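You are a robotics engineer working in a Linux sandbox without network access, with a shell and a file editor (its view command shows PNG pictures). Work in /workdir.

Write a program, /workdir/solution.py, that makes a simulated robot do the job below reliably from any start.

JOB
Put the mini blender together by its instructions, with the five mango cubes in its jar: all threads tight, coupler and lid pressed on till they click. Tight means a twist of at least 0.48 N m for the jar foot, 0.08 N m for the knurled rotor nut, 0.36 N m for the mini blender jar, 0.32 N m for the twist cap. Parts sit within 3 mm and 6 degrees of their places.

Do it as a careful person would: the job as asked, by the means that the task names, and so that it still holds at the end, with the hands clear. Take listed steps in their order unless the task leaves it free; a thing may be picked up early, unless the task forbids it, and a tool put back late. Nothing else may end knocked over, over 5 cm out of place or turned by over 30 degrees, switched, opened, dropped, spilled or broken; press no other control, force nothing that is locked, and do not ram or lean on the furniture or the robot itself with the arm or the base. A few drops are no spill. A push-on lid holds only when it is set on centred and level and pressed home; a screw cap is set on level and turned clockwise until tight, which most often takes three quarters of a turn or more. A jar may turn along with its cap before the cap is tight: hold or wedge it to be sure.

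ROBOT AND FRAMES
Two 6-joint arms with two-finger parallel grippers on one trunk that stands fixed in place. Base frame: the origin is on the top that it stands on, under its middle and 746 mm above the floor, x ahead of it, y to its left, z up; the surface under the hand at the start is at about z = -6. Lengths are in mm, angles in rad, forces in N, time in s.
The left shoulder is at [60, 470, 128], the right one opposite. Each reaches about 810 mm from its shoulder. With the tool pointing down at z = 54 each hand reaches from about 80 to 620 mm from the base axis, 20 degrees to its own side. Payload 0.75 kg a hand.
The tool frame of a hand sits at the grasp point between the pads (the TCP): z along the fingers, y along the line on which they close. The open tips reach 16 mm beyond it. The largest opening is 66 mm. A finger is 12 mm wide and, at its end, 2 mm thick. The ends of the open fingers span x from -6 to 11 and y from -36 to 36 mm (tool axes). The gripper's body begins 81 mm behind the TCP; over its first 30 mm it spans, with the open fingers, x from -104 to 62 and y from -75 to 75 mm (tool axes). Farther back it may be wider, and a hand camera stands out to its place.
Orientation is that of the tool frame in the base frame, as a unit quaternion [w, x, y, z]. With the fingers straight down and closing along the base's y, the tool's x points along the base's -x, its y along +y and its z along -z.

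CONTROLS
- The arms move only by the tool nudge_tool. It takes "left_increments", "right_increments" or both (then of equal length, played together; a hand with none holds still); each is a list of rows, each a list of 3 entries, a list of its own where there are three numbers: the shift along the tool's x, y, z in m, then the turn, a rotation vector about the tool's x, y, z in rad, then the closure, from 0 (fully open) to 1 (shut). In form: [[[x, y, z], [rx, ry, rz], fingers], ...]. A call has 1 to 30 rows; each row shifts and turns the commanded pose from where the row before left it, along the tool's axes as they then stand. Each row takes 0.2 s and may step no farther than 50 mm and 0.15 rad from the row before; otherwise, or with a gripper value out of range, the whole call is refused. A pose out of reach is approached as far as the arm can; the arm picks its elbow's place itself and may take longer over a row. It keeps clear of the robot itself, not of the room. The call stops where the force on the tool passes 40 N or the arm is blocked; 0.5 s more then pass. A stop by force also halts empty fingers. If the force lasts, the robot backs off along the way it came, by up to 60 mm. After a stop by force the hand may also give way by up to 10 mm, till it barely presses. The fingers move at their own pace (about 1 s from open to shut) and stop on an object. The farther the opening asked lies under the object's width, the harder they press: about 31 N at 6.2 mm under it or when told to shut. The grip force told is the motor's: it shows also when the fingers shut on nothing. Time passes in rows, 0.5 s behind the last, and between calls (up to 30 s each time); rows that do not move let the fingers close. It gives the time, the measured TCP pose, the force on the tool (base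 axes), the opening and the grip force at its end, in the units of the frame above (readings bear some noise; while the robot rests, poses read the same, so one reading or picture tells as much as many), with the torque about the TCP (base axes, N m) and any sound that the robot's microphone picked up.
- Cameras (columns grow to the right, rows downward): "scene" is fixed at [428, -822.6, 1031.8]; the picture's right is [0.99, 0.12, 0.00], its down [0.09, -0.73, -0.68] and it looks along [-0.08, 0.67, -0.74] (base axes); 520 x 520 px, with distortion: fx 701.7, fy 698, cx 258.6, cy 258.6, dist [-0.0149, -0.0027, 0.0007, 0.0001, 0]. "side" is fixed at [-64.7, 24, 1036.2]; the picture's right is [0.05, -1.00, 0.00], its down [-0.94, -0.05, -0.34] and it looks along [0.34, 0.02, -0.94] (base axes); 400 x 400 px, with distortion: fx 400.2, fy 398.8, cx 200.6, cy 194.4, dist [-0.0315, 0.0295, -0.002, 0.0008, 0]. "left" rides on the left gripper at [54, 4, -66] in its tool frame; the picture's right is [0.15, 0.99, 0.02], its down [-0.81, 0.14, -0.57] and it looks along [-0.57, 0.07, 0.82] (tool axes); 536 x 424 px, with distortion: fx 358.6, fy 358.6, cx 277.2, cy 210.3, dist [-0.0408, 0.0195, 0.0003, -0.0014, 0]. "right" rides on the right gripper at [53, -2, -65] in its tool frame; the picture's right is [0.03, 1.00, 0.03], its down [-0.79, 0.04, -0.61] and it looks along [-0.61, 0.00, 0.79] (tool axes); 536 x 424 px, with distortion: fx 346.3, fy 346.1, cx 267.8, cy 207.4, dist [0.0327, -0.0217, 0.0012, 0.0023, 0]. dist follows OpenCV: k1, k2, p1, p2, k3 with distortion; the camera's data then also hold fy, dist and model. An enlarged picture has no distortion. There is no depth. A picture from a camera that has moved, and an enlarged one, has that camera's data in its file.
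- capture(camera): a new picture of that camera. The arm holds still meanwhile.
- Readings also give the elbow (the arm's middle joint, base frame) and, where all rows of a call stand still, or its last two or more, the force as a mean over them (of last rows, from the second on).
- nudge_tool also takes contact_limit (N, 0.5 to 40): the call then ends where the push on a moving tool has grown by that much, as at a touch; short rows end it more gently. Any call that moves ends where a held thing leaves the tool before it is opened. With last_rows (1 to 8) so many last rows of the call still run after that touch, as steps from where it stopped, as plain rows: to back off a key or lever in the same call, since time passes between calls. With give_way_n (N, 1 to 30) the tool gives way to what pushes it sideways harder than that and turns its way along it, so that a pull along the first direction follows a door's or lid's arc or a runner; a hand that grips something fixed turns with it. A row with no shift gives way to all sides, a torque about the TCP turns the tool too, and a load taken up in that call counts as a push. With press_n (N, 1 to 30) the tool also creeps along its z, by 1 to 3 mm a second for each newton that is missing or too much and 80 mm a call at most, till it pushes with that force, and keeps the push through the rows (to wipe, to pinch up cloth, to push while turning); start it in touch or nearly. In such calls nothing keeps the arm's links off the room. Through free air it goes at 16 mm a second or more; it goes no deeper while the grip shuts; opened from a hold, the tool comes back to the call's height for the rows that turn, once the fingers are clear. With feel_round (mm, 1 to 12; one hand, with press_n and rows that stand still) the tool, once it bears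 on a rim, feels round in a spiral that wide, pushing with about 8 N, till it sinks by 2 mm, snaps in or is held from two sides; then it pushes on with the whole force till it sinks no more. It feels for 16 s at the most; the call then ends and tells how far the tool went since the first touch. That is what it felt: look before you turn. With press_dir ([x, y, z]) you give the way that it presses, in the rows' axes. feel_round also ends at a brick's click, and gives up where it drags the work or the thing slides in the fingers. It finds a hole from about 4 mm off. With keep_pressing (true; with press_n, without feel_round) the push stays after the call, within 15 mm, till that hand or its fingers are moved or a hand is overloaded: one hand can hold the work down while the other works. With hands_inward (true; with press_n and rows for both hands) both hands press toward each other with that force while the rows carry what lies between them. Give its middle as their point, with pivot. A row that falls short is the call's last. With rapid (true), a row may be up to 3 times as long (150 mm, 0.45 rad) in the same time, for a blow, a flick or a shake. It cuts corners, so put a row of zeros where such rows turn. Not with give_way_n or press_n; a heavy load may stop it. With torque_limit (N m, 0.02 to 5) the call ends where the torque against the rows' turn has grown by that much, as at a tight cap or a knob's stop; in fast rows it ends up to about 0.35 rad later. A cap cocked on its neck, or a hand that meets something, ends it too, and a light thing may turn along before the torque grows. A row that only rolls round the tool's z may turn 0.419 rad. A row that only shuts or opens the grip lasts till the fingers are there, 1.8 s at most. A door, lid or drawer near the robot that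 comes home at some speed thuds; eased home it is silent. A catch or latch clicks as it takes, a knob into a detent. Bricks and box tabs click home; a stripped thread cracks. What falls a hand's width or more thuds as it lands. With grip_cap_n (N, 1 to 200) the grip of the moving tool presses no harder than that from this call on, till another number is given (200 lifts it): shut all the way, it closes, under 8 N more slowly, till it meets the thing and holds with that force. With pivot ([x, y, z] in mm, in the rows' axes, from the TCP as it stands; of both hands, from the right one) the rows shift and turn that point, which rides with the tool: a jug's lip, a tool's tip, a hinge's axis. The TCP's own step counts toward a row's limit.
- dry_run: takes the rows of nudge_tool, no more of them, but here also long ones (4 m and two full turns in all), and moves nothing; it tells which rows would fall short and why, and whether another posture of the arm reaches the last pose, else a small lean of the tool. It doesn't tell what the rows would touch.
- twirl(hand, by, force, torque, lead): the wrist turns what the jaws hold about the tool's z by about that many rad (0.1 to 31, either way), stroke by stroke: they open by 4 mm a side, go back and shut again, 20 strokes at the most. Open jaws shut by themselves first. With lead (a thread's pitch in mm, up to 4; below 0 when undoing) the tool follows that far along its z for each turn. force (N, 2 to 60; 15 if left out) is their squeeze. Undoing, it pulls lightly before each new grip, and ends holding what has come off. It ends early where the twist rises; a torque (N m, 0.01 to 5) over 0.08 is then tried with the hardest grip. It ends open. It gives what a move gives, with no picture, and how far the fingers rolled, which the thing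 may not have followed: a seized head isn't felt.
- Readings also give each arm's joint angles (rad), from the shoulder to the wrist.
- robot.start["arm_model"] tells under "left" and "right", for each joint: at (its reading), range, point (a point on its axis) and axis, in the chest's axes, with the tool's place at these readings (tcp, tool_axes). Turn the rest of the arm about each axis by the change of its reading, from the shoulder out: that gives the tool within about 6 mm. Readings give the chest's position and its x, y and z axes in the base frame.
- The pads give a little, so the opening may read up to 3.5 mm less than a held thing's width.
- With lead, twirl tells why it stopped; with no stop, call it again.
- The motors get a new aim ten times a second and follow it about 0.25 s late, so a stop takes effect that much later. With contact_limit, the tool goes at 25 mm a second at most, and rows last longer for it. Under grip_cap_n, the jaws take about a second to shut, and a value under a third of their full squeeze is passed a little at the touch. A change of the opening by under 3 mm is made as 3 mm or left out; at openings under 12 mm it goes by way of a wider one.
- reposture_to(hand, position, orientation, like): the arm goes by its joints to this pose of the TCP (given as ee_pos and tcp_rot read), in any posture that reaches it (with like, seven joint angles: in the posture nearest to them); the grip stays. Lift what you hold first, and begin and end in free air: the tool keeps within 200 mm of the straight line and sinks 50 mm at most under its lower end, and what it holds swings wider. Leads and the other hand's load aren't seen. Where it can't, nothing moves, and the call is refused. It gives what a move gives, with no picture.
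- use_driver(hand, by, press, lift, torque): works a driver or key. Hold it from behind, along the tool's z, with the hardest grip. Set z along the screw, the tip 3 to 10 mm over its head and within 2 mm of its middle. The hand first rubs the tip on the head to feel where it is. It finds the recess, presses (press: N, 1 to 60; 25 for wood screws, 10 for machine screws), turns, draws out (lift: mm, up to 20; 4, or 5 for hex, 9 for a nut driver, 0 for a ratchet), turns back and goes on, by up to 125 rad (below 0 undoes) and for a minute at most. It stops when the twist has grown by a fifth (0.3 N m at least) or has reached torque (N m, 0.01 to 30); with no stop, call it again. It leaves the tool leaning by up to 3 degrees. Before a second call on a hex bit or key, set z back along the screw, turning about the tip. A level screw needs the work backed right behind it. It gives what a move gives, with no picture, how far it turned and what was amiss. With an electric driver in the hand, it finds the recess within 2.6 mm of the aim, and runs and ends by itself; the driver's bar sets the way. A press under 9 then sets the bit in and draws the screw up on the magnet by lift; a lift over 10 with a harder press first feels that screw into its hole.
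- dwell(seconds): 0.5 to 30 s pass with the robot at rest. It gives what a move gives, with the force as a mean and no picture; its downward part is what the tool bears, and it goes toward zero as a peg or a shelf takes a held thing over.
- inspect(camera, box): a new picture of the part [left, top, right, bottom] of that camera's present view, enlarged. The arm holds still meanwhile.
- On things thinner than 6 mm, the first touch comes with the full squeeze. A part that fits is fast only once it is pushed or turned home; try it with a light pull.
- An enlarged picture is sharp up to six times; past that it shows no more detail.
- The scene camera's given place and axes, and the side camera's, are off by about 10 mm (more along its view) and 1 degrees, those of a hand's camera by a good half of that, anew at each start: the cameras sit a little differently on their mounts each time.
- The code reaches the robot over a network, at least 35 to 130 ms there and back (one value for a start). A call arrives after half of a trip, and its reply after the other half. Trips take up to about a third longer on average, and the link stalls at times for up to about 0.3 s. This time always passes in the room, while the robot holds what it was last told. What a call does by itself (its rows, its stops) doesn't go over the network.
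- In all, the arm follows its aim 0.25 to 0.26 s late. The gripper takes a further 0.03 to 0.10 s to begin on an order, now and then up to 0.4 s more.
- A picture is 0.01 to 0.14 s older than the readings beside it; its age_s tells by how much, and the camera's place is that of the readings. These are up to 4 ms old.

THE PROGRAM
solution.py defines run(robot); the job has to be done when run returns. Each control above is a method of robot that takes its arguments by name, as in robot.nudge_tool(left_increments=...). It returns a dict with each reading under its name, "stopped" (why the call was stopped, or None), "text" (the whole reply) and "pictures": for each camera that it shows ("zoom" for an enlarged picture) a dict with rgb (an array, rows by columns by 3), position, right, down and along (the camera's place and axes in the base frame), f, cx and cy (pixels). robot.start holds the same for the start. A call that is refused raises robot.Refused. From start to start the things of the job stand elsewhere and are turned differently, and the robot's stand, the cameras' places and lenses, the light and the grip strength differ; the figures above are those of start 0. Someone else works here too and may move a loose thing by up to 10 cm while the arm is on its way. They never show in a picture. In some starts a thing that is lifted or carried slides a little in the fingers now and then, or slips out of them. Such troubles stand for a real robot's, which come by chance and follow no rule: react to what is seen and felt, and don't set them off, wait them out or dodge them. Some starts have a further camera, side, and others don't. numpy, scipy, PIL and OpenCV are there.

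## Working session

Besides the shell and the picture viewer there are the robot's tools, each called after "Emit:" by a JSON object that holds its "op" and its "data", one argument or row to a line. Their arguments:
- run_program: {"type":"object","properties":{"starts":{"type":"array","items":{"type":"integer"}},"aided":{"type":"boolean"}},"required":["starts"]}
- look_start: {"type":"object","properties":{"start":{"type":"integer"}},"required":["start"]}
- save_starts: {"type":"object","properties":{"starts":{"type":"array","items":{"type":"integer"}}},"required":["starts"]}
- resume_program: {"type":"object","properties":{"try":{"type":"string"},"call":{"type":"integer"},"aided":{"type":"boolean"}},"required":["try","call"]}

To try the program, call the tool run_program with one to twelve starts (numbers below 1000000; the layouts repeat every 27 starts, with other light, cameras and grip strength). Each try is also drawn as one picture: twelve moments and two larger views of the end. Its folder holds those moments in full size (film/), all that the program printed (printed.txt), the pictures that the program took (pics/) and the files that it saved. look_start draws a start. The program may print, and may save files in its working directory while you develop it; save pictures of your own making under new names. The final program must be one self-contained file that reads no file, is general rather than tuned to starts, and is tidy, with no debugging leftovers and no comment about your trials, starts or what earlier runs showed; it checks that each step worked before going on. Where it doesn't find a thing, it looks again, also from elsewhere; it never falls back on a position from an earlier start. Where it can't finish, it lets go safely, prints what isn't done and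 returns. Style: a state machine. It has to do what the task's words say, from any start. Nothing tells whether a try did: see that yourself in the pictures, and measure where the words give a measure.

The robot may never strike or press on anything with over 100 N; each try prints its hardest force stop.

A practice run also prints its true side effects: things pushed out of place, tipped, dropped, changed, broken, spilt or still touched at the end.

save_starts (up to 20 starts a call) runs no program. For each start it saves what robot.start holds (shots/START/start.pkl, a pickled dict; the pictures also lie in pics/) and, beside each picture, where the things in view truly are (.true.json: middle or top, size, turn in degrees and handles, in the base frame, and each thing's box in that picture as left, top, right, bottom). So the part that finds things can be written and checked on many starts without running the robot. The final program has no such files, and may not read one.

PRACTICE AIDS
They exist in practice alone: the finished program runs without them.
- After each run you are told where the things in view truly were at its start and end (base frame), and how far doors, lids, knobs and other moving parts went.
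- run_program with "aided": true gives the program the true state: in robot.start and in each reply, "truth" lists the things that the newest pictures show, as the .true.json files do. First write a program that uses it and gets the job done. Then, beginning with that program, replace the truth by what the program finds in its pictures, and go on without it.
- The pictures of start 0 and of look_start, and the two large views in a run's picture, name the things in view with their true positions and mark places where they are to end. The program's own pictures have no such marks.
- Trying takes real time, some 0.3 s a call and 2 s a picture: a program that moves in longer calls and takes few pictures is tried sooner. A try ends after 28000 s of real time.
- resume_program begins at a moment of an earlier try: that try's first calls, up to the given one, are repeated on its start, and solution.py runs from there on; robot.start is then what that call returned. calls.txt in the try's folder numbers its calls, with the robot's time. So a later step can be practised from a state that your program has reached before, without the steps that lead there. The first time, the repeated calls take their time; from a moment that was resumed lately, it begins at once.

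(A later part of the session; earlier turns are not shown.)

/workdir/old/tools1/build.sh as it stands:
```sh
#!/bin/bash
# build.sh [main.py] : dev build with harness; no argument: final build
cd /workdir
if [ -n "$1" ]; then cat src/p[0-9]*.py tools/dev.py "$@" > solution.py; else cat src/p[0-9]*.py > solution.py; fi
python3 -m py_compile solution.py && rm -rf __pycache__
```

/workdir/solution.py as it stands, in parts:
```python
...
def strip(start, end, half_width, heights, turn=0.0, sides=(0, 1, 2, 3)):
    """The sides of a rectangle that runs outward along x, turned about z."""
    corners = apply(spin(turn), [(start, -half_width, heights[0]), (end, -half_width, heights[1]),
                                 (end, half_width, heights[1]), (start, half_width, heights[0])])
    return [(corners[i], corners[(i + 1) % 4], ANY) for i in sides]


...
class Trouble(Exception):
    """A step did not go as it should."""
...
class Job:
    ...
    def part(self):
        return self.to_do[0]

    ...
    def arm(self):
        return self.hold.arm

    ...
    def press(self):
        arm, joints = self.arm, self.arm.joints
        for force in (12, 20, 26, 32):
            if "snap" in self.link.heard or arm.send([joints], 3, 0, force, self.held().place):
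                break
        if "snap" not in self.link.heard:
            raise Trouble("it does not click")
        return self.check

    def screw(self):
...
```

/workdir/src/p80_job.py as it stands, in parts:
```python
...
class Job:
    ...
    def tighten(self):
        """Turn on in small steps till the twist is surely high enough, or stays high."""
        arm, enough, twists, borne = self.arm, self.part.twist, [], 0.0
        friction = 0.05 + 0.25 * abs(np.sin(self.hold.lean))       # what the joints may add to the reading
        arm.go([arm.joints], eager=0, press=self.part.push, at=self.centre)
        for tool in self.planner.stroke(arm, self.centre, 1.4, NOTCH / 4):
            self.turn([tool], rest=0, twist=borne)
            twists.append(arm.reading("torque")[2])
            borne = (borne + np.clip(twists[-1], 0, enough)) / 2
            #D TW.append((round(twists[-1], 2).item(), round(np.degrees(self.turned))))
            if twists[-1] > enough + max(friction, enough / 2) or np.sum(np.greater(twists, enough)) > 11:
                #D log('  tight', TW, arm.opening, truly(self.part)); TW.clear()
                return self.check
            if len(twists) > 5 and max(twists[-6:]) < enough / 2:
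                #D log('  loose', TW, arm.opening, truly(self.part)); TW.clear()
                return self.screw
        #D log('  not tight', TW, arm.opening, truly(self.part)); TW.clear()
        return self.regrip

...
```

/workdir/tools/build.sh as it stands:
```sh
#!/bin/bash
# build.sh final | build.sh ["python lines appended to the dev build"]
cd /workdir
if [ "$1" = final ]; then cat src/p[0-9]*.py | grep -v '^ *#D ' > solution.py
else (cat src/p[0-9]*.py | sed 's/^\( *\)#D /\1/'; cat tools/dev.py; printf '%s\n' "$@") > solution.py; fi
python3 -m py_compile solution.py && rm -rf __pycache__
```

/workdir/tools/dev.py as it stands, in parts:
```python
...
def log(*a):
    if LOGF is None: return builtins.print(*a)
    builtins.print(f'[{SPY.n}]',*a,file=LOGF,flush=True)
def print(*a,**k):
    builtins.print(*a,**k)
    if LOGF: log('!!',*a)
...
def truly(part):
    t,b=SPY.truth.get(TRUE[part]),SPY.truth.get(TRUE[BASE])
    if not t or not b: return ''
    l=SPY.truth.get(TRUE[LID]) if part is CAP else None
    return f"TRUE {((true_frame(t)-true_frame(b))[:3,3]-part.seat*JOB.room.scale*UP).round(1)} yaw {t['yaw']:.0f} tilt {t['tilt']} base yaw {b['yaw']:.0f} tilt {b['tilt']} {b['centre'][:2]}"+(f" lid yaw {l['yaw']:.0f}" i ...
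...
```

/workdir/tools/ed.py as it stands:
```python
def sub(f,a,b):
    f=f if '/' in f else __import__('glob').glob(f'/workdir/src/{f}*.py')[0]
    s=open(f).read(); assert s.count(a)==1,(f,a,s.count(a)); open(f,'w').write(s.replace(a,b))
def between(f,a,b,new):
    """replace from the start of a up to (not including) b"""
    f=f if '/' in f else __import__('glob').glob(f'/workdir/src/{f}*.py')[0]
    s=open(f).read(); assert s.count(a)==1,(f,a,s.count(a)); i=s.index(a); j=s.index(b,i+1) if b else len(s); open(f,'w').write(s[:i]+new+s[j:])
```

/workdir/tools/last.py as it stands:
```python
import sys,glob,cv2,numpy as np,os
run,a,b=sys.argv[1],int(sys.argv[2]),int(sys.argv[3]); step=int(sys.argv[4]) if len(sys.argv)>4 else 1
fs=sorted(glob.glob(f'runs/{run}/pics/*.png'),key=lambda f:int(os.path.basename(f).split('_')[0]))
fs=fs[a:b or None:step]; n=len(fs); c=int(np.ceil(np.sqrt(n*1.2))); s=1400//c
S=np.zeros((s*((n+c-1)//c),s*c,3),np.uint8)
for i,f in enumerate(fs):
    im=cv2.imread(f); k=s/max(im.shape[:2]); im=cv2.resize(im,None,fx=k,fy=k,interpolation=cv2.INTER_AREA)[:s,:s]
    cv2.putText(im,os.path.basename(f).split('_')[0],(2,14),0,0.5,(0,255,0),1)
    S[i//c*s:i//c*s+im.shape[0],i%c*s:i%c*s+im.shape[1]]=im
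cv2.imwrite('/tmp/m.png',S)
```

```bash
cd /workdir; python3 - <<'E'
import ast,tokenize,io
s=open('solution.py').read()
for t in tokenize.generate_tokens(io.StringIO(s).readline):
    if (t.type==tokenize.COMMENT and not t.string.startswith('# ---')) or (t.type==tokenize.STRING and t.string.startswith('"""')):
        if t.start[0]<1280 or 1440<t.start[0]<1640: print(t.start[0],' '.join(t.string.strip('"# ').split()))
E
```

```text
1 Assemble the mini blender with two arms, guided by the hand cameras.
68 The small motion with this shift and rotation vector.
77 The shortest rotation that takes one direction to another.
83 A pose turned clockwise about the upright axis through a point.
92 The level distance between two points.
109 The pose of a thing that lies on something: upright, unless it is clearly tilted.
115 What an edge looks like: the colour channel that grows across it, from inside to outside.
122 A picture with its camera; frame is where the camera is believed to be.
132 bodies that hide things, with their poses
152 Where the ray through a pixel meets a level plane.
159 Pixels per millimetre at a point.
174 The colour channels at an array of pixels (rows by columns by 2).
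183 A convex body: the planes of its faces, and points spread over its skin.
201 Points and tangents along the outline of a convex body.
214 The edges of a part that stands on its origin, with z up. walls: (r, z, r, z) stretches of its round section, which hide edges behind them rings: (r, z, look) circles flanks: (r, z, r, z, look) stretches of wall whose outline shows lines: (start, end, look) straight edges; outside is to their right, seen from above rods: (start, end, radius, look) round bars whose outline shows lumps: (corners, look) convex bodies whose outline shows period: the turn after which it looks the same again, unless it is round enough: the share of its edges that a picture has to bear out vague: by how much its radius may seem larger or smaller faint: the contrast at which an edge counts half blur: over how many pixels the picture's grain is evened out ground: how warm the colour around it has to be
265 Points on the edges seen from the eye: positions, tangents, looks and edge numbers.
301 Turns about z that try all the ways it can stand, moving its edges by about this step.
307 The visible edges of a shape at a pose, as they fall in a view.
321 How far each edge point moves outward in the picture per unit of the shape's twist.
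327 The strength of colour changes (edge points by any by 3) as each edge expects them.
332 For each point the offset of the likeliest edge within reach (px), and its weight.
353 How well the edges match the picture (up to 1) with the shape moved by each shift.
365 A pose, and the covariance of its shift and turn along the base's axes.
370 the share of edges that bear it out
377 Whether another estimate may be of the same place.
382 This estimate and another one together; the turn about z is the other's.
391 An estimate that tells nothing.
396 Two arms' estimates of the same things together; the other's may all be off by about this offset.
409 Pull a shape onto the edges within reach (mm); spread is how far its twist may stray from the anchor. Returns its pose, the information matrix of that, the share of edges found, and the edges.
431 Points of a square grid within a circle.
438 The best few poses among the guesses moved by the shifts, with their scores.
458 The best estimate for a shape within a radius (mm) and a tilt (rad) of one of some guesses.
484 between the fingertips, in the tool frame
488 Fingers down and closing level, the camera looking toward yaw, the tips swung that way by lean.
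509 One finger in the tool frame: four corners for each section, from its tip to its root.
517 The fingers' outline as the hand's own camera sees it.
531 How far ahead of a bore's axis the fingertips have most room at a depth, and the opening that fills it.
541 the fingers' rail
542 the housing on its back
543 the camera
544 the wrist
550 A way to take a part, with the fingers closing along its y or spreading in a bore.
552 of what lies between the fingers, or of the bore
553 the fingertips' height on the part
554 the upper edge of the gripped faces
555 the turns of the hand about the part that will do, in degrees
556 how far from the part's axis it is taken
557 the room left for the fingers to come in
560 the least and the most that the hand may lean
561 against the part's other grips
564 The tool's pose on the part, and the opening that it is held with.
577 A kind of part. Heights are those of its bottom. grips: those that it is carried with turning: those that it is turned with, if others seat: above the base's bottom, once it is home rests: above that, when it is set in but not yet fastened entry: above that, when it has missed its opening play: how far off its axis it may be set in levels: above the table, about where it may lie twist: the torque (N m) that makes it tight, with some to spare turn: about how far (rad) it has to be turned push: the force (N) that holds the blender down meanwhile held_under: the part that the other hand keeps from turning along carries: whether the next parts are lined up by it sure: the share of its edges that nothing else bears out landmark: the edges by which it is first picked out, if others built_in: those that it shows on the blender, if others
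607 the upright part, and the ways in which it may lie
610 Its pose when it lies upside down.
614 Tell how it looks and is gripped when it lies upside down.
620 Tell how it looks when it lies on a ground of its own colour.
631 The sides of a rectangle that runs outward along x, turned about z.
638 The corners of a cuboid with rounded edges.
704 the filling, on the foot and collar
767 tool axes on the last link
768 N m per rad
769 the joint angles that are used
776 A step did not go as it should.
780 The robot and its newest readings.
798 One arm. Its joint angles are those that the motors report; poses are where the tool truly is.
806 of the six joints' zeros and of the shoulder's place
807 where the joints would come to rest in free air
808 where they stood before the last move
809 the way each joint was last driven
810 how far the command lies beyond the aim, to push
811 the opening asked for
812 points on the skin of what it carries
845 The frame behind each joint.
857 Joint angles for a pose, elbow up, or for the nearest pose with the elbow bent enough.
881 How far (rad) a pose keeps the joints from their ends and from awkward postures.
888 The lever (m) with which the arm weighs on its shoulder.
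892 How far each joint sags, and how far its friction holds it back.
904 The way in which each motor is felt to pull against its joint's friction, from -1 to 1.
911 After a move through free air, take the joints to be where the command puts them.
916 Drive to these joint angles one after the other, pressing down (N) at a point and twisting (N m) clockwise. Returns why the arm stopped, if it did.
942 Joint angles along a way through some poses: straight where it is short, else round the shoulder.
956 Drive along a way on which nothing should be met.
966 The shift of the fingertips and the turn that would take the tool to a pose.
971 In free air, correct the tool's pose till it is within these bounds, reversing few joints.
995 Take the push off whatever the hand bears on, without moving.
1006 The camera that rides on an arm.
1011 its pose in the tool frame, as told
1014 at its last picture
1020 The share of some points that lie within its picture with the tool at a pose.
1025 A new view: the whole picture, or the part around some points, enlarged.
1046 Where a shape is near a guess. If it is not seen there, the estimate has no support and tells nothing.
1060 Place the camera by the outline of the open fingers; returns the covariance left, or None.
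1075 Least squares over sightings of upright parts, for the errors of the arms and cameras, the size of the parts and the places where they stand.
1099 How far a sighted part is from standing upright at its landmark.
1112 Take in what a camera has just seen; False if it does not agree with the sightings so far.
1155 of a hand that works on a seat
1159 Convex bodies at their poses.
1167 About how far some points, given in a frame, keep from all of them.
1173 A part and the pose in which it was last seen.
1177 above 0 where it surely is that part
1185 The arms, the things around them, and moves that keep clear of these.
1197 the parts that are together, from the base up
1199 a thing that is on its seat, but not yet done
1212 The round edges of what is built, from its topmost carrier up, about the seat of a part.
1225 What stands on the table, but for one thing; the base stands for all that is built.
1234 Take the tool to a pose by the lowest way that keeps clear of everything.
1260 Bring an arm's camera to look at a point, from as near to the stance asked as it can.
1278 spots of the table, and the hand's roll to look at them with
1447 where both hands reach, pointing at each other
1448 the step by which turns are planned
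1452 One arm's grip on a part, at a lean and a turn about the part.
1456 the tool's pose on the part
1458 back along the fingers, to be clear
1476 Chooses holds that the arms reach and that have room.
1481 the tool's poses with which loose things were to be taken
1484 The ways to hold a part, the most upright first.
1490 The arm's leeway for each notch of a hold's turn about a part on the blender; 0 where it is not possible.
1502 For each notch, how many notches on clockwise are possible.
1506 The tool's poses on a clockwise turn from where it is, as far as it can go.
1518 Room to turn and reach to spare count for a hold; leaning counts against it.
1523 How much (up to 1) the fingers would stand as in an earlier try, where a tray's rim may have been.
1528 The best hold for taking a loose thing up and bringing it to its seat.
1553 The tool's pose with which a hand holds a part out, top first, and the other hand's hold on it.
1570 The turn with which a held part is best set on its seat, if the arm reaches that at all. It leaves room to screw, and the part in the other hand's view.
1584 The tool's pose for setting a carried part down, as near to a pose as the arm reaches and has room.
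1594 The best hold for turning a part on the blender by an angle.
1608 The other hand's hold on the part under the one being turned, if it has one. It is clear of as many of the turning hand's poses as it can be.
1625 The hold that reaches farthest into the jar with the fingers opened so far.
1637 for one part
1638 the end of a thread, which is turned slowly
```

```bash
cd /workdir; grep -n -A12 'earlier try' src/p70_plans.py; grep -n 'twist=\|twist:' src/p20_shapes.py; grep -h '  tight' runs/066_start152/dev.txt | cut -c1-420
```

```text
80:        """How much (up to 1) the fingers would stand as in an earlier try, where a tray's rim may have been."""
81-        return max([(tool[:3, 1] @ other[:3, 1]) ** 2 * np.exp(-apart(tool[:3, 3], other[:3, 3]) / 30)
82-                    for other in self.tried], default=0)
83-
84-    def for_picking(self, thing):
85-        """The best hold for taking a loose thing up and bringing it to its seat."""
86-        room, part, best = self.room, thing.part, (-np.inf, None)
87-        around, below = Obstacles(room.bodies(but=thing)), Obstacles(room.bodies() + [room.floor])
88-        for hold in self.holds(part, part.grips, room.arms):
89-            blind = 1 - room.cameras[hold.arm].covers(drum(0.7 * part.girth, 0, 0), hold.tool)
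90-            drawback = 2 * blind + 2 * (hold.arm is not room.nearer_arm(thing.place))
91-            if self.merit(hold, 72, part.turn) - drawback < best[0] or apart(hold.arm.shoulder, thing.place) > 720:
92-                continue
106:    twist:   the torque (N m) that makes it tight, with some to spare
117:                 levels=(6,), fastening="lay", twist=0.0, turn=0.0, push=0.0, held_under=None, carries=False,
187:    seat=87, rests=1.4, entry=10.9, fastening="screw", twist=0.56, turn=1.9, push=18, carries=True)
203:    fastening="screw", play=0.8, twist=0.11, turn=43, push=8, sure=0.7)
222:    seat=113.1, rests=3.3, entry=9.7, fastening="screw", twist=0.45, turn=5.4, push=14, carries=True, sure=0.5,
248:    seat=254.8, rests=3, entry=9.6, fastening="screw", twist=0.41, turn=1.9, push=10, held_under=LID, sure=0.55,
[191]   tight [(0.37, 74), (0.53, 76), (0.51, 76), (0.52, 78), (0.6, 80), (0.6, 81), (0.63, 82), (0.63, 83), (0.7, 85), (0.62, 87), (0.66, 87), (0.71, 88), (0.65, 89), (0.72, 91), (0.75, 92), (0.84, 93)] 60.2 TRUE [ 0.   0.  -2.4] yaw 37 tilt 0 base yaw 75 tilt 0 [357.0, 79.0]
[483]   tight [(0.2, 1944)] 16.8 TRUE [ 0.   0.  -0.1] yaw -165 tilt 0 base yaw 71 tilt 0 [355.0, 78.0]
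[624]   tight [(0.17, 281), (0.38, 283), (0.43, 284), (0.48, 286), (0.65, 287), (0.31, 290), (0.44, 290), (0.63, 291), (0.59, 292), (0.53, 293), (0.66, 294), (0.7, 295)] 51.5 TRUE [-0.2 -0.7 -0.4] yaw 111 tilt 0 base yaw 52 tilt 0 [342.0, 77.0]
[876]   tight [(0.16, 53), (0.26, 54), (0.25, 55), (0.31, 56), (0.31, 58), (0.34, 59), (0.36, 60), (0.37, 62), (0.41, 63), (0.44, 64), (0.46, 66), (0.47, 67), (0.44, 68), (0.5, 69), (0.5, 71), (0.49, 72), (0.49, 73), (0.53, 74), (0.63, 76), (0.63, 76), (0.68, 78)] 8.4 TRUE [ 0.  0. -1.] yaw -151 tilt 0 base yaw 52 tilt 0 [342.0, 77.0] lid yaw 74
```

```bash
cd /workdir; cp solution.py old/solution_068.py; python3 - <<'E'
exec(open('/workdir/tools/ed.py').read())
sub('p70','the fingers would stand as in an earlier try, where a tray\'s rim may have been.','the fingers would stand as in a grip that failed, where a tray\'s rim may be.')
sub('p80','''                #D log('  tight', TW, arm.opening, truly(self.part)); TW.clear()
''','''                #D log('  tight', TW, arm.opening, truly(self.part)); TW.clear()
                print(f"{self.part.name}: tight at {max(twists):.2f} N m")
''')
sub('p80','''            raise Trouble("it does not click")
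''','''            raise Trouble("it does not click")
        print(f"{self.part.name}: clicked home")
''')
E
tools/build.sh final; diff old/solution_068.py solution.py; awk 'length>120' solution.py | wc -l
```

```text
1523c1523
<         """How much (up to 1) the fingers would stand as in an earlier try, where a tray's rim may have been."""
---
>         """How much (up to 1) the fingers would stand as in a grip that failed, where a tray's rim may be."""
1944a1945
>         print(f"{self.part.name}: clicked home")
1975a1977
>                 print(f"{self.part.name}: tight at {max(twists):.2f} N m")
0
```

Emit:
{"op": "run_program", "data": {
  "starts": [224,225,226,227,228,229,230,231,232,233,234,235]
}}

```text
start 224: the program ran to its end; ended at 1624 s after 919 calls; force stops 0; side effects: none; picture: runs/069_start224/film.png
truly, at the start (base frame, mm): mini blender base middle [280.0, -47.0, 45.0], turned 68.0 degrees; four-winged rotor middle [242.0, 362.0, 8.0], turned -85.0 degrees; sealing ring middle [387.0, 307.0, 26.0], turned 75.0 degrees; mango cube middle [99.0, -269.0, 19.0], turned -72.0 degrees; mango cube middle [260.0, 268.0, 11.0], turned 70.0 degrees; mango cube middle [145.0, -341.0, 19.0], turned 83.0 degrees; mango cube middle [151.0, -281.0, 19.0], turned 31.0 degrees; mango cube middle [-18.0, -270.0, 7.0], turned -176.0 degrees; drive coupler middle [202.0, 193.0, 8.0], turned 140.0 degrees; jar foot middle [344.0, 186.0, 26.0], turned 44.0 degrees; knurled rotor nut middle [88.0, -332.0, 16.0], turned -165.0 degrees; mini blender jar middle [287.0, -238.0, 66.0], turned -97.0 degrees; mini blender lid middle [143.0, -181.0, 16.0], turned -35.0 degrees; twist cap middle [253.0, -345.0, 14.0], turned -98.0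 degrees; blender parts tray middle [305.0, 264.0, 11.0], turned -102.0 degrees; green mango bottle middle [157.0, -637.0, 66.0], turned -1.0 degrees
truly, at the end (base frame, mm): mini blender base middle [266.0, -48.0, 45.0], turned 49.0 degrees; four-winged rotor middle [267.0, -48.0, 116.0], turned 31.0 degrees; sealing ring middle [265.0, -48.0, 107.0], turned -146.0 degrees; mango cube middle [247.0, -41.0, 131.0], turned -102.0 degrees; mango cube middle [265.0, -69.0, 121.0], turned -16.0 degrees; mango cube middle [270.0, -28.0, 121.0], turned -37.0 degrees; mango cube middle [251.0, -65.0, 134.0], turned 173.0 degrees; mango cube middle [285.0, -39.0, 134.0], turned 144.0 degrees; drive coupler middle [266.0, -48.0, 89.0], turned -114.0 degrees; jar foot middle [266.0, -48.0, 106.0], turned 149.0 degrees; knurled rotor nut middle [266.0, -48.0, 132.0], turned -26.0 degrees; mini blender jar middle [262.0, -30.0, 174.0], turned 101.0 degrees; mini blender lid middle [266.0, -48.0, 245.0], turned 125.0 degrees; twist cap middle [266.0, -48.0, 264.0], turned 35.0 degrees; blender parts tray middle [305.0, 264.0, 11.0], turned -102.0 degrees; blender jar tray middle [193.0, -262.0, 4.0], turned -102.0 degrees
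coupler: clicked home
jar foot: tight at 0.85 N m
rotor nut: tight at 0.18 N m
jar: tight at 0.71 N m
lid: clicked home
twist cap: tight at 0.69 N m
The blender is together.

start 225: the program ran to its end; ended at 1794 s after 988 calls; force stops 0; side effects: none; picture: runs/069_start225/film.png
truly, at the start (base frame, mm): mini blender base middle [342.0, -32.0, 47.0], turned -163.0 degrees; four-winged rotor middle [321.0, 332.0, 11.0], turned -134.0 degrees; sealing ring middle [492.0, 310.0, 30.0], turned 69.0 degrees; mango cube middle [342.0, 277.0, 13.0], turned -44.0 degrees; mango cube middle [238.0, -292.0, 21.0], turned -99.0 degrees; mango cube middle [288.0, -329.0, 21.0], turned -126.0 degrees; mango cube middle [289.0, -283.0, 21.0], turned -54.0 degrees; mango cube middle [340.0, -305.0, 21.0], turned -31.0 degrees; drive coupler middle [276.0, 218.0, 11.0], turned 168.0 degrees; jar foot middle [467.0, 220.0, 28.0], turned -26.0 degrees; knurled rotor nut middle [222.0, -335.0, 19.0], turned -120.0 degrees; mini blender jar middle [418.0, -246.0, 68.0], turned -62.0 degrees; mini blender lid middle [273.0, -202.0, 18.0], turned -177.0 degrees; twist cap middle [389.0, -325.0, 16.0], turned 119.0 degrees; blender parts tray middle [404.0, 263.0, 13.0], turned -98.0 degrees; blender jar tray middle [330.0, -262.0, 6.0], turned -98.0 degrees
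truly, at the end (base frame, mm): mini blender base middle [345.0, -34.0, 47.0], turned -175.0 degrees; four-winged rotor middle [345.0, -35.0, 118.0], turned 51.0 degrees; sealing ring middle [346.0, -34.0, 110.0], turned -114.0 degrees; mango cube middle [352.0, -53.0, 137.0], turned -77.0 degrees; mango cube middle [325.0, -36.0, 122.0], turned 9.0 degrees; mango cube middle [339.0, -14.0, 121.0], turned -80.0 degrees; mango cube middle [366.0, -35.0, 122.0], turned -91.0 degrees; mango cube middle [360.0, -16.0, 136.0], turned 55.0 degrees; drive coupler middle [345.0, -34.0, 91.0], turned -11.0 degrees; jar foot middle [345.0, -34.0, 109.0], turned 120.0 degrees; knurled rotor nut middle [345.0, -34.0, 134.0], turned 115.0 degrees; mini blender jar middle [330.0, -23.0, 176.0], turned 144.0 degrees; mini blender lid middle [345.0, -34.0, 247.0], turned -48.0 degrees; twist cap middle [345.0, -34.0, 266.0], turned -142.0 degrees; small fruit board middle [272.0, -315.0, 7.0], turned 82.0 degrees; blender jar tray middle [330.0, -262.0, 6.0], turned -98.0 degrees
coupler: clicked home
jar foot, place: stopped in row 5 (left hand): the held thing left the tool; the commanded pose is now the measured one
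jar foot: tight at 0.86 N m
rotor nut: tight at 0.17 N m
jar: tight at 0.75 N m
lid: clicked home
twist cap: tight at 0.64 N m
The blender is together.

start 226: the program ran to its end; ended at 1896 s after 1014 calls; force stops 0; side effects: none; picture: runs/069_start226/film.png
truly, at the start (base frame, mm): mini blender base middle [380.0, 32.0, 45.0], turned -165.0 degrees; four-winged rotor middle [284.0, 363.0, 9.0], turned -84.0 degrees; sealing ring middle [432.0, 362.0, 26.0], turned -82.0 degrees; mango cube middle [262.0, -304.0, 20.0], turned -110.0 degrees; mango cube middle [251.0, -269.0, 20.0], turned 28.0 degrees; mango cube middle [312.0, -313.0, 20.0], turned -131.0 degrees; mango cube middle [324.0, -256.0, 20.0], turned -167.0 degrees; mango cube middle [173.0, -247.0, 8.0], turned 171.0 degrees; drive coupler middle [280.0, 253.0, 9.0], turned 127.0 degrees; jar foot middle [409.0, 235.0, 26.0], turned 165.0 degrees; knurled rotor nut middle [307.0, 277.0, 10.0], turned 174.0 degrees; mini blender jar middle [448.0, -170.0, 65.0], turned -91.0 degrees; mini blender lid middle [290.0, -156.0, 17.0], turned -109.0 degrees; twist cap middle [428.0, -301.0, 15.0], turned -48.0 degrees; small fruit board middle [303.0, -288.0, 6.0], turned 91.0 degrees; blender jar tray middle [358.0, -227.0, 5.0], turned -88.0 degrees
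truly, at the end (base frame, mm): mini blender base middle [381.0, 35.0, 45.0], turned -166.0 degrees; four-winged rotor middle [381.0, 34.0, 114.0], turned 39.0 degrees; sealing ring middle [380.0, 35.0, 106.0], turned 88.0 degrees; mango cube middle [400.0, 28.0, 116.0], turned 43.0 degrees; mango cube middle [381.0, 55.0, 116.0], turned 5.0 degrees; mango cube middle [395.0, 52.0, 132.0], turned -126.0 degrees; mango cube middle [369.0, 52.0, 135.0], turned -144.0 degrees; mango cube middle [405.0, 26.0, 137.0], turned -85.0 degrees; drive coupler middle [381.0, 35.0, 88.0], turned -76.0 degrees; jar foot middle [381.0, 35.0, 105.0], turned -56.0 degrees; knurled rotor nut middle [381.0, 35.0, 130.0], turned -62.0 degrees; mini blender jar middle [388.0, 52.0, 170.0], turned 69.0 degrees; mini blender lid middle [381.0, 35.0, 239.0], turned 173.0 degrees; twist cap middle [381.0, 35.0, 257.0], turned 27.0 degrees; small fruit board middle [303.0, -288.0, 6.0], turned 91.0 degrees; blender parts tray middle [360.0, 311.0, 11.0], turned -94.0 degrees
coupler: clicked home
jar foot: tight at 0.89 N m
rotor nut: tight at 0.24 N m
jar: tight at 0.74 N m
mango cube, pick: it is not where it was
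lid: clicked home
twist cap: tight at 0.68 N m
The blender is together.

start 227: the program ran to its end; ended at 1893 s after 1031 calls; force stops 0; side effects: none; picture: runs/069_start227/film.png
truly, at the start (base frame, mm): mini blender base middle [376.0, 7.0, 46.0], turned -118.0 degrees; four-winged rotor middle [280.0, 376.0, 11.0], turned 171.0 degrees; sealing ring middle [435.0, 354.0, 29.0], turned 94.0 degrees; mango cube middle [298.0, -306.0, 21.0], turned -16.0 degrees; mango cube middle [291.0, -267.0, 21.0], turned -113.0 degrees; mango cube middle [343.0, -313.0, 21.0], turned -170.0 degrees; mango cube middle [358.0, -258.0, 21.0], turned -93.0 degrees; mango cube middle [187.0, -239.0, 9.0], turned 138.0 degrees; drive coupler middle [260.0, 211.0, 11.0], turned -175.0 degrees; jar foot middle [429.0, 235.0, 28.0], turned 21.0 degrees; knurled rotor nut middle [324.0, 284.0, 11.0], turned -171.0 degrees; mini blender jar middle [470.0, -173.0, 66.0], turned 111.0 degrees; mini blender lid middle [300.0, -180.0, 18.0], turned -98.0 degrees; twist cap middle [490.0, -271.0, 16.0], turned -45.0 degrees; blender jar tray middle [382.0, -220.0, 6.0], turned -81.0 degrees; small fruit board middle [342.0, -287.0, 7.0], turned 96.0 degrees
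truly, at the end (base frame, mm): mini blender base middle [352.0, 4.0, 46.0], turned -143.0 degrees; four-winged rotor middle [351.0, 4.0, 115.0], turned -117.0 degrees; sealing ring middle [352.0, 4.0, 107.0], turned -137.0 degrees; mango cube middle [372.0, 9.0, 117.0], turned -60.0 degrees; mango cube middle [341.0, -15.0, 135.0], turned 67.0 degrees; mango cube middle [362.0, 21.0, 134.0], turned 138.0 degrees; mango cube middle [350.0, 2.0, 148.0], turned 33.0 degrees; mango cube middle [364.0, -14.0, 133.0], turned -108.0 degrees; drive coupler middle [352.0, 4.0, 89.0], turned -70.0 degrees; jar foot middle [352.0, 4.0, 106.0], turned 131.0 degrees; knurled rotor nut middle [352.0, 4.0, 131.0], turned -22.0 degrees; mini blender jar middle [345.0, -13.0, 171.0], turned -112.0 degrees; mini blender lid middle [352.0, 4.0, 240.0], turned 170.0 degrees; twist cap middle [352.0, 4.0, 258.0], turned 32.0 degrees; small fruit board middle [342.0, -287.0, 7.0], turned 96.0 degrees; blender parts tray middle [359.0, 295.0, 13.0], turned -88.0 degrees
coupler: clicked home
jar foot: tight at 0.91 N m
rotor nut: tight at 0.19 N m
jar: tight at 0.69 N m
lid: clicked home
twist cap: tight at 0.66 N m
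The blender is together.

start 228: the program ran to its end; ended at 1758 s after 929 calls; force stops 0; side effects: none; picture: runs/069_start228/film.png
truly, at the start (base frame, mm): mini blender base middle [289.0, -16.0, 44.0], turned 40.0 degrees; four-winged rotor middle [255.0, 375.0, 7.0], turned 170.0 degrees; sealing ring middle [397.0, 340.0, 25.0], turned 73.0 degrees; mango cube middle [54.0, -282.0, 17.0], turned -8.0 degrees; mango cube middle [88.0, -232.0, 17.0], turned 155.0 degrees; mango cube middle [111.0, -285.0, 17.0], turned 147.0 degrees; mango cube middle [141.0, -248.0, 17.0], turned -75.0 degrees; mango cube middle [176.0, -286.0, 17.0], turned 128.0 degrees; drive coupler middle [213.0, 253.0, 6.0], turned -86.0 degrees; jar foot middle [353.0, 240.0, 24.0], turned -158.0 degrees; knurled rotor nut middle [266.0, 298.0, 7.0], turned 82.0 degrees; mini blender jar middle [282.0, -219.0, 65.0], turned -117.0 degrees; mini blender lid middle [128.0, -151.0, 14.0], turned 64.0 degrees; twist cap middle [234.0, -325.0, 12.0], turned -125.0 degrees; mini blender leaflet middle [505.0, -64.0, 120.0], turned -105.0 degrees; blender jar tray middle [182.0, -234.0, 1.0], turned -109.0 degrees
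truly, at the end (base frame, mm): mini blender base middle [289.0, -17.0, 44.0], turned 39.0 degrees; four-winged rotor middle [289.0, -17.0, 118.0], turned -119.0 degrees; sealing ring middle [289.0, -17.0, 109.0], turned -150.0 degrees; mango cube middle [311.0, -16.0, 124.0], turned -82.0 degrees; mango cube middle [282.0, -37.0, 132.0], turned -114.0 degrees; mango cube middle [268.0, -19.0, 143.0], turned 167.0 degrees; mango cube middle [299.0, 6.0, 136.0], turned -19.0 degrees; mango cube middle [283.0, 5.0, 119.0], turned -166.0 degrees; drive coupler middle [289.0, -17.0, 90.0], turned 15.0 degrees; jar foot middle [289.0, -17.0, 108.0], turned -63.0 degrees; knurled rotor nut middle [289.0, -17.0, 134.0], turned -140.0 degrees; mini blender jar middle [273.0, -7.0, 178.0], turned 149.0 degrees; mini blender lid middle [289.0, -17.0, 251.0], turned -91.0 degrees; twist cap middle [289.0, -17.0, 270.0], turned 129.0 degrees; blender parts tray middle [307.0, 301.0, 9.0], turned -103.0 degrees; blender jar tray middle [182.0, -234.0, 1.0], turned -109.0 degrees
coupler: clicked home
jar foot: tight at 0.85 N m
rotor nut: tight at 0.18 N m
jar: tight at 0.76 N m
mango cube, pick: it is not where it was
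lid: clicked home
twist cap: tight at 0.66 N m
The blender is together.

start 229: the program ran to its end; ended at 2026 s after 983 calls; force stops 0; side effects: none; picture: runs/069_start229/film.png
truly, at the start (base frame, mm): mini blender base middle [326.0, 17.0, 44.0], turned -141.0 degrees; four-winged rotor middle [290.0, 385.0, 8.0], turned -165.0 degrees; sealing ring middle [453.0, 348.0, 27.0], turned 87.0 degrees; mango cube middle [299.0, -272.0, 18.0], turned -158.0 degrees; mango cube middle [303.0, -235.0, 18.0], turned 71.0 degrees; mango cube middle [308.0, 271.0, 11.0], turned 125.0 degrees; mango cube middle [360.0, -224.0, 18.0], turned -79.0 degrees; mango cube middle [160.0, -258.0, 7.0], turned -9.0 degrees; drive coupler middle [287.0, 219.0, 8.0], turned 69.0 degrees; jar foot middle [422.0, 220.0, 25.0], turned -81.0 degrees; knurled rotor nut middle [333.0, -260.0, 16.0], turned 73.0 degrees; mini blender jar middle [451.0, -177.0, 64.0], turned -59.0 degrees; mini blender lid middle [293.0, -156.0, 16.0], turned 122.0 degrees; twist cap middle [470.0, -285.0, 14.0], turned 75.0 degrees; blender jar tray middle [379.0, -199.0, 4.0], turned -86.0 degrees; small fruit board middle [338.0, -262.0, 4.0], turned 94.0 degrees
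truly, at the end (base frame, mm): mini blender base middle [324.0, 16.0, 44.0], turned -142.0 degrees; four-winged rotor middle [324.0, 15.0, 113.0], turned -114.0 degrees; sealing ring middle [324.0, 16.0, 105.0], turned -119.0 degrees; mango cube middle [315.0, 33.0, 120.0], turned 16.0 degrees; mango cube middle [337.0, 34.0, 131.0], turned 65.0 degrees; mango cube middle [330.0, -3.0, 122.0], turned -161.0 degrees; mango cube middle [306.0, 10.0, 115.0], turned 2.0 degrees; mango cube middle [344.0, 20.0, 115.0], turned -118.0 degrees; jar foot middle [324.0, 16.0, 104.0], turned 55.0 degrees; knurled rotor nut middle [324.0, 16.0, 129.0], turned 122.0 degrees; mini blender jar middle [321.0, 34.0, 170.0], turned 100.0 degrees; mini blender lid middle [324.0, 16.0, 239.0], turned -132.0 degrees; twist cap middle [324.0, 16.0, 258.0], turned 117.0 degrees; blender parts tray middle [373.0, 293.0, 11.0], turned -93.0 degrees; small fruit board middle [338.0, -262.0, 4.0], turned 93.0 degrees; green mango bottle middle [324.0, -631.0, 65.0], turned -40.0 degrees
coupler: clicked home
jar foot: tight at 0.92 N m
rotor nut: tight at 0.17 N m
jar: tight at 0.74 N m
lid: clicked home
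twist cap: tight at 0.88 N m
The blender is together.

start 230: the program ran to its end; ended at 1872 s after 1038 calls; force stops 0; side effects: none; picture: runs/069_start230/film.png
truly, at the start (base frame, mm): mini blender base middle [315.0, 7.0, 40.0], turned -52.0 degrees; four-winged rotor middle [243.0, 346.0, 3.0], turned 84.0 degrees; sealing ring middle [383.0, 340.0, 22.0], turned 112.0 degrees; mango cube middle [251.0, 250.0, 6.0], turned 178.0 degrees; mango cube middle [210.0, -281.0, 13.0], turned -102.0 degrees; mango cube middle [222.0, -321.0, 13.0], turned -31.0 degrees; mango cube middle [262.0, -290.0, 13.0], turned 149.0 degrees; mango cube middle [179.0, -323.0, 13.0], turned 135.0 degrees; drive coupler middle [230.0, 189.0, 3.0], turned 49.0 degrees; jar foot middle [363.0, 209.0, 21.0], turned -145.0 degrees; knurled rotor nut middle [303.0, -335.0, 11.0], turned 164.0 degrees; mini blender jar middle [373.0, -211.0, 62.0], turned -85.0 degrees; mini blender lid middle [213.0, -182.0, 10.0], turned 104.0 degrees; twist cap middle [363.0, -355.0, 8.0], turned -167.0 degrees; blender parts tray middle [306.0, 280.0, 5.0], turned -91.0 degrees; blender jar tray middle [294.0, -257.0, -2.0], turned -95.0 degrees
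truly, at the end (base frame, mm): mini blender base middle [313.0, 8.0, 40.0], turned -53.0 degrees; four-winged rotor middle [313.0, 7.0, 114.0], turned 32.0 degrees; sealing ring middle [312.0, 8.0, 105.0], turned -100.0 degrees; mango cube middle [330.0, -5.0, 119.0], turned -146.0 degrees; mango cube middle [332.0, 18.0, 133.0], turned -132.0 degrees; mango cube middle [291.0, 12.0, 121.0], turned -125.0 degrees; mango cube middle [303.0, 31.0, 138.0], turned -155.0 degrees; mango cube middle [312.0, 28.0, 121.0], turned 171.0 degrees; drive coupler middle [313.0, 8.0, 86.0], turned 159.0 degrees; jar foot middle [313.0, 8.0, 104.0], turned -10.0 degrees; knurled rotor nut middle [313.0, 8.0, 131.0], turned -33.0 degrees; mini blender jar middle [300.0, 22.0, 174.0], turned 131.0 degrees; mini blender lid middle [313.0, 8.0, 247.0], turned 14.0 degrees; twist cap middle [313.0, 8.0, 267.0], turned -161.0 degrees; small fruit board middle [243.0, -313.0, -1.0], turned 85.0 degrees; blender parts tray middle [306.0, 280.0, 5.0], turned -91.0 degrees
coupler: clicked home
jar foot: tight at 0.88 N m
rotor nut: tight at 0.18 N m
jar: tight at 0.71 N m
lid: clicked home
twist cap, pick: the fingers missed it
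twist cap: tight at 0.63 N m
The blender is together.

start 231: the program ran to its end; ended at 1611 s after 847 calls; force stops 0; side effects: none; picture: runs/069_start231/film.png
truly, at the start (base frame, mm): mini blender base middle [353.0, -34.0, 42.0], turned 81.0 degrees; four-winged rotor middle [266.0, 348.0, 4.0], turned 105.0 degrees; sealing ring middle [416.0, 317.0, 23.0], turned 87.0 degrees; mango cube middle [263.0, 259.0, 7.0], turned 126.0 degrees; mango cube middle [219.0, -306.0, 15.0], turned -61.0 degrees; mango cube middle [270.0, -331.0, 15.0], turned 28.0 degrees; mango cube middle [277.0, -279.0, 15.0], turned 60.0 degrees; mango cube middle [123.0, -300.0, 3.0], turned 14.0 degrees; drive coupler middle [205.0, 200.0, 4.0], turned -34.0 degrees; jar foot middle [367.0, 229.0, 22.0], turned -151.0 degrees; knurled rotor nut middle [221.0, -356.0, 12.0], turned 54.0 degrees; mini blender jar middle [382.0, -221.0, 63.0], turned -88.0 degrees; mini blender lid middle [260.0, -200.0, 12.0], turned -89.0 degrees; twist cap middle [404.0, -335.0, 10.0], turned -150.0 degrees; blender jar tray middle [313.0, -261.0, -1.0], turned -94.0 degrees; small fruit board middle [269.0, -316.0, 0.0], turned 94.0 degrees
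truly, at the end (base frame, mm): mini blender base middle [353.0, -35.0, 42.0], turned 80.0 degrees; four-winged rotor middle [352.0, -35.0, 116.0], turned -113.0 degrees; sealing ring middle [353.0, -35.0, 107.0], turned -112.0 degrees; mango cube middle [364.0, -53.0, 121.0], turned 133.0 degrees; mango cube middle [347.0, -15.0, 126.0], turned 177.0 degrees; mango cube middle [373.0, -25.0, 138.0], turned 56.0 degrees; mango cube middle [333.0, -38.0, 119.0], turned -105.0 degrees; drive coupler middle [353.0, -35.0, 88.0], turned 164.0 degrees; jar foot middle [353.0, -35.0, 106.0], turned 26.0 degrees; knurled rotor nut middle [353.0, -35.0, 133.0], turned -166.0 degrees; mini blender jar middle [355.0, -16.0, 176.0], turned 84.0 degrees; mini blender lid middle [353.0, -35.0, 249.0], turned 26.0 degrees; twist cap middle [353.0, -35.0, 269.0], turned -146.0 degrees; small fruit board middle [269.0, -316.0, 0.0], turned 94.0 degrees; blender parts tray middle [327.0, 277.0, 7.0], turned -102.0 degrees; blender jar tray middle [314.0, -261.0, -1.0], turned -94.0 degrees
coupler: clicked home
jar foot: tight at 1.07 N m
rotor nut: tight at 0.17 N m
jar: tight at 0.95 N m
lid: clicked home
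twist cap: tight at 0.67 N m
The blender is together.

start 232: the program ran to its end; ended at 1868 s after 1003 calls; force stops 0; side effects: none; picture: runs/069_start232/film.png
truly, at the start (base frame, mm): mini blender base middle [319.0, 2.0, 44.0], turned -65.0 degrees; four-winged rotor middle [285.0, 383.0, 7.0], turned -95.0 degrees; sealing ring middle [447.0, 332.0, 25.0], turned -77.0 degrees; mango cube middle [286.0, 290.0, 10.0], turned -54.0 degrees; mango cube middle [162.0, -261.0, 18.0], turned -97.0 degrees; mango cube middle [113.0, -334.0, 18.0], turned -128.0 degrees; mango cube middle [201.0, -274.0, 18.0], turned 89.0 degrees; mango cube middle [229.0, -341.0, 18.0], turned -117.0 degrees; drive coupler middle [274.0, 245.0, 7.0], turned -118.0 degrees; jar foot middle [410.0, 240.0, 25.0], turned -60.0 degrees; knurled rotor nut middle [180.0, -324.0, 15.0], turned -64.0 degrees; mini blender jar middle [332.0, -228.0, 65.0], turned 116.0 degrees; mini blender lid middle [197.0, -181.0, 15.0], turned -49.0 degrees; twist cap middle [304.0, -336.0, 13.0], turned 68.0 degrees; blender jar tray middle [239.0, -258.0, 3.0], turned -101.0 degrees; mini blender leaflet middle [558.0, -50.0, 129.0], turned -104.0 degrees
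truly, at the end (base frame, mm): mini blender base middle [318.0, 3.0, 44.0], turned -65.0 degrees; four-winged rotor middle [318.0, 2.0, 117.0], turned 20.0 degrees; sealing ring middle [319.0, 3.0, 108.0], turned 68.0 degrees; mango cube middle [335.0, -8.0, 119.0], turned -52.0 degrees; mango cube middle [337.0, 13.0, 136.0], turned -35.0 degrees; mango cube middle [326.0, 22.0, 118.0], turned -25.0 degrees; mango cube middle [300.0, 13.0, 121.0], turned 168.0 degrees; mango cube middle [313.0, 24.0, 140.0], turned -142.0 degrees; drive coupler middle [318.0, 3.0, 89.0], turned -21.0 degrees; jar foot middle [318.0, 3.0, 107.0], turned 62.0 degrees; knurled rotor nut middle [318.0, 3.0, 133.0], turned -55.0 degrees; mini blender jar middle [336.0, 10.0, 175.0], turned 22.0 degrees; mini blender lid middle [318.0, 3.0, 247.0], turned 89.0 degrees; twist cap middle [318.0, 3.0, 266.0], turned -141.0 degrees; blender parts tray middle [362.0, 291.0, 9.0], turned -100.0 degrees; small fruit board middle [179.0, -307.0, 3.0], turned 79.0 degrees
coupler: clicked home
jar foot: tight at 0.85 N m
rotor nut, pick: it is not where it was
rotor nut: tight at 0.19 N m
jar, lower: it does not go in
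jar: tight at 0.70 N m
lid, lower: it does not go in
lid: clicked home
twist cap: tight at 0.66 N m
The blender is together.

start 233: the program ran to its end; ended at 1625 s after 877 calls; force stops 0; side effects: none; picture: runs/069_start233/film.png
truly, at the start (base frame, mm): mini blender base middle [355.0, 78.0, 39.0], turned 76.0 degrees; four-winged rotor middle [254.0, 406.0, 3.0], turned -76.0 degrees; sealing ring middle [401.0, 427.0, 23.0], turned -83.0 degrees; mango cube middle [304.0, -283.0, 13.0], turned -107.0 degrees; mango cube middle [276.0, -246.0, 13.0], turned 49.0 degrees; mango cube middle [284.0, 336.0, 6.0], turned -73.0 degrees; mango cube middle [349.0, -272.0, 13.0], turned 37.0 degrees; mango cube middle [214.0, -263.0, 2.0], turned 136.0 degrees; drive coupler middle [249.0, 283.0, 3.0], turned 43.0 degrees; jar foot middle [403.0, 316.0, 20.0], turned -85.0 degrees; knurled rotor nut middle [352.0, -213.0, 11.0], turned 145.0 degrees; mini blender jar middle [471.0, -127.0, 60.0], turned -28.0 degrees; mini blender lid middle [314.0, -122.0, 11.0], turned -47.0 degrees; twist cap middle [490.0, -243.0, 9.0], turned -81.0 degrees; blender jar tray middle [387.0, -180.0, -1.0], turned -83.0 degrees; small fruit board middle [349.0, -247.0, -1.0], turned 97.0 degrees
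truly, at the end (base frame, mm): mini blender base middle [355.0, 78.0, 39.0], turned 68.0 degrees; four-winged rotor middle [355.0, 78.0, 110.0], turned -52.0 degrees; sealing ring middle [354.0, 79.0, 101.0], turned 74.0 degrees; mango cube middle [371.0, 91.0, 132.0], turned 74.0 degrees; mango cube middle [347.0, 98.0, 128.0], turned 0.0 degrees; mango cube middle [366.0, 61.0, 125.0], turned -35.0 degrees; mango cube middle [376.0, 80.0, 114.0], turned 29.0 degrees; mango cube middle [360.0, 97.0, 112.0], turned 155.0 degrees; drive coupler middle [355.0, 78.0, 83.0], turned 142.0 degrees; jar foot middle [355.0, 78.0, 100.0], turned 34.0 degrees; knurled rotor nut middle [355.0, 78.0, 126.0], turned 172.0 degrees; mini blender jar middle [343.0, 92.0, 167.0], turned 133.0 degrees; mini blender lid middle [355.0, 78.0, 237.0], turned -109.0 degrees; twist cap middle [355.0, 78.0, 256.0], turned -152.0 degrees; ripe mango bottle middle [315.0, -570.0, 62.0], turned -29.0 degrees; blender parts tray middle [330.0, 357.0, 6.0], turned -83.0 degrees
coupler: clicked home
jar foot: tight at 1.01 N m
rotor nut: tight at 0.18 N m
jar: tight at 0.69 N m
lid: clicked home
twist cap: tight at 0.68 N m
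The blender is together.

start 234: the program ran to its end; ended at 1566 s after 844 calls; force stops 0; side effects: none; picture: runs/069_start234/film.png
truly, at the start (base frame, mm): mini blender base middle [321.0, 50.0, 37.0], turned -130.0 degrees; four-winged rotor middle [274.0, 393.0, 2.0], turned 153.0 degrees; sealing ring middle [437.0, 369.0, 21.0], turned 86.0 degrees; mango cube middle [248.0, -268.0, 12.0], turned 162.0 degrees; mango cube middle [288.0, 317.0, 5.0], turned 164.0 degrees; mango cube middle [290.0, -290.0, 12.0], turned -152.0 degrees; mango cube middle [318.0, -216.0, 12.0], turned -45.0 degrees; mango cube middle [157.0, -212.0, 1.0], turned -47.0 degrees; drive coupler middle [256.0, 266.0, 2.0], turned 13.0 degrees; jar foot middle [427.0, 279.0, 19.0], turned 61.0 degrees; knurled rotor nut middle [270.0, -228.0, 10.0], turned 177.0 degrees; mini blender jar middle [441.0, -130.0, 58.0], turned 155.0 degrees; mini blender lid middle [293.0, -125.0, 10.0], turned 90.0 degrees; twist cap middle [431.0, -246.0, 8.0], turned -59.0 degrees; small fruit board middle [307.0, -255.0, -2.0], turned 91.0 degrees; blender jar tray middle [355.0, -190.0, -2.0], turned -89.0 degrees
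truly, at the end (base frame, mm): mini blender base middle [316.0, 50.0, 37.0], turned -137.0 degrees; four-winged rotor middle [316.0, 50.0, 107.0], turned -145.0 degrees; sealing ring middle [317.0, 51.0, 98.0], turned -108.0 degrees; mango cube middle [318.0, 69.0, 108.0], turned 176.0 degrees; mango cube middle [335.0, 44.0, 109.0], turned 46.0 degrees; mango cube middle [332.0, 62.0, 124.0], turned 137.0 degrees; mango cube middle [306.0, 71.0, 127.0], turned 145.0 degrees; mango cube middle [321.0, 64.0, 139.0], turned -10.0 degrees; drive coupler middle [316.0, 50.0, 80.0], turned -51.0 degrees; jar foot middle [316.0, 50.0, 97.0], turned -159.0 degrees; knurled rotor nut middle [316.0, 50.0, 122.0], turned -90.0 degrees; mini blender jar middle [327.0, 35.0, 163.0], turned -56.0 degrees; mini blender lid middle [316.0, 50.0, 231.0], turned -159.0 degrees; twist cap middle [316.0, 50.0, 250.0], turned 33.0 degrees; green mango bottle middle [375.0, -570.0, 69.0], turned 45.0 degrees; blender parts tray middle [356.0, 314.0, 5.0], turned -94.0 degrees
coupler: clicked home
jar foot: tight at 0.83 N m
rotor nut: tight at 0.18 N m
jar: tight at 0.69 N m
lid: clicked home
twist cap: tight at 0.67 N m
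The blender is together.

start 235: the program ran to its end; ended at 2106 s after 1184 calls; force stops 0; side effects: none; picture: runs/069_start235/film.png
truly, at the start (base frame, mm): mini blender base middle [393.0, 46.0, 47.0], turned 123.0 degrees; four-winged rotor middle [336.0, 414.0, 11.0], turned 150.0 degrees; sealing ring middle [460.0, 376.0, 29.0], turned -96.0 degrees; mango cube middle [239.0, -301.0, 22.0], turned 112.0 degrees; mango cube middle [250.0, -258.0, 22.0], turned -62.0 degrees; mango cube middle [297.0, -300.0, 22.0], turned -113.0 degrees; mango cube middle [298.0, -265.0, 22.0], turned 91.0 degrees; mango cube middle [163.0, -280.0, 10.0], turned -149.0 degrees; drive coupler middle [295.0, 253.0, 11.0], turned -41.0 degrees; jar foot middle [444.0, 250.0, 28.0], turned 98.0 degrees; knurled rotor nut middle [313.0, 318.0, 12.0], turned 168.0 degrees; mini blender jar middle [411.0, -195.0, 68.0], turned 116.0 degrees; mini blender lid middle [299.0, -146.0, 19.0], turned -135.0 degrees; twist cap middle [409.0, -309.0, 17.0], turned 5.0 degrees; blender jar tray middle [352.0, -226.0, 7.0], turned -100.0 degrees; small fruit board middle [293.0, -277.0, 8.0], turned 80.0 degrees
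truly, at the end (base frame, mm): mini blender base middle [396.0, 54.0, 47.0], turned 113.0 degrees; four-winged rotor middle [396.0, 54.0, 118.0], turned 107.0 degrees; sealing ring middle [396.0, 55.0, 109.0], turned 64.0 degrees; mango cube middle [405.0, 71.0, 119.0], turned 132.0 degrees; mango cube middle [385.0, 72.0, 135.0], turned -48.0 degrees; mango cube middle [378.0, 60.0, 121.0], turned -113.0 degrees; mango cube middle [414.0, 47.0, 121.0], turned -86.0 degrees; mango cube middle [410.0, 69.0, 138.0], turned 157.0 degrees; drive coupler middle [396.0, 54.0, 91.0], turned 69.0 degrees; jar foot middle [396.0, 54.0, 108.0], turned -127.0 degrees; knurled rotor nut middle [396.0, 54.0, 134.0], turned -159.0 degrees; mini blender jar middle [407.0, 39.0, 175.0], turned -53.0 degrees; mini blender lid middle [396.0, 54.0, 244.0], turned 146.0 degrees; twist cap middle [396.0, 54.0, 263.0], turned 105.0 degrees; blender parts tray middle [383.0, 332.0, 13.0], turned -98.0 degrees; small fruit board middle [293.0, -277.0, 8.0], turned 80.0 degrees
coupler: clicked home
jar foot: tight at 0.85 N m
rotor nut: tight at 0.19 N m
jar: tight at 0.69 N m
lid: clicked home
twist cap: tight at 0.68 N m
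The blender is together.
```

```bash
cd /workdir; python3 tools/last.py 067_start231 -50 -20 1; cp /tmp/m.png /tmp/b.png; python3 tools/last.py 067_start229 50 90 2; cp /tmp/m.png /tmp/c.png
```

```text
Traceback (most recent call last):
  File "/workdir/tools/last.py", line 4, in <module>
    fs=fs[a:b or None:step]; n=len(fs); c=int(np.ceil(np.sqrt(n*1.2))); s=1400//c
                                                                          ~~~~^^~
ZeroDivisionError: integer division or modulo by zero
Traceback (most recent call last):
  File "/workdir/tools/last.py", line 4, in <module>
    fs=fs[a:b or None:step]; n=len(fs); c=int(np.ceil(np.sqrt(n*1.2))); s=1400//c
                                                                          ~~~~^^~
ZeroDivisionError: integer division or modulo by zero
```

View /tmp/b.png

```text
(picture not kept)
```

View /tmp/c.png

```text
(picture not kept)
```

```bash
cd /workdir; rm -f /tmp/m.png /tmp/a.png /tmp/b.png /tmp/c.png; python3 tools/last.py 069_start231 -47 -29 1 && cp /tmp/m.png /tmp/b.png && python3 tools/last.py 069_start229 48 84 2 && cp /tmp/m.png /tmp/c.png && python3 -c "
import cv2,numpy as np
a,b=cv2.imread('/tmp/b.png'),cv2.imread('/tmp/c.png')
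cv2.imwrite('/tmp/a.png',cv2.resize(np.vstack([a,b]),None,fx=0.7,fy=0.7,interpolation=cv2.INTER_AREA))"
```

```text
(no output)
```

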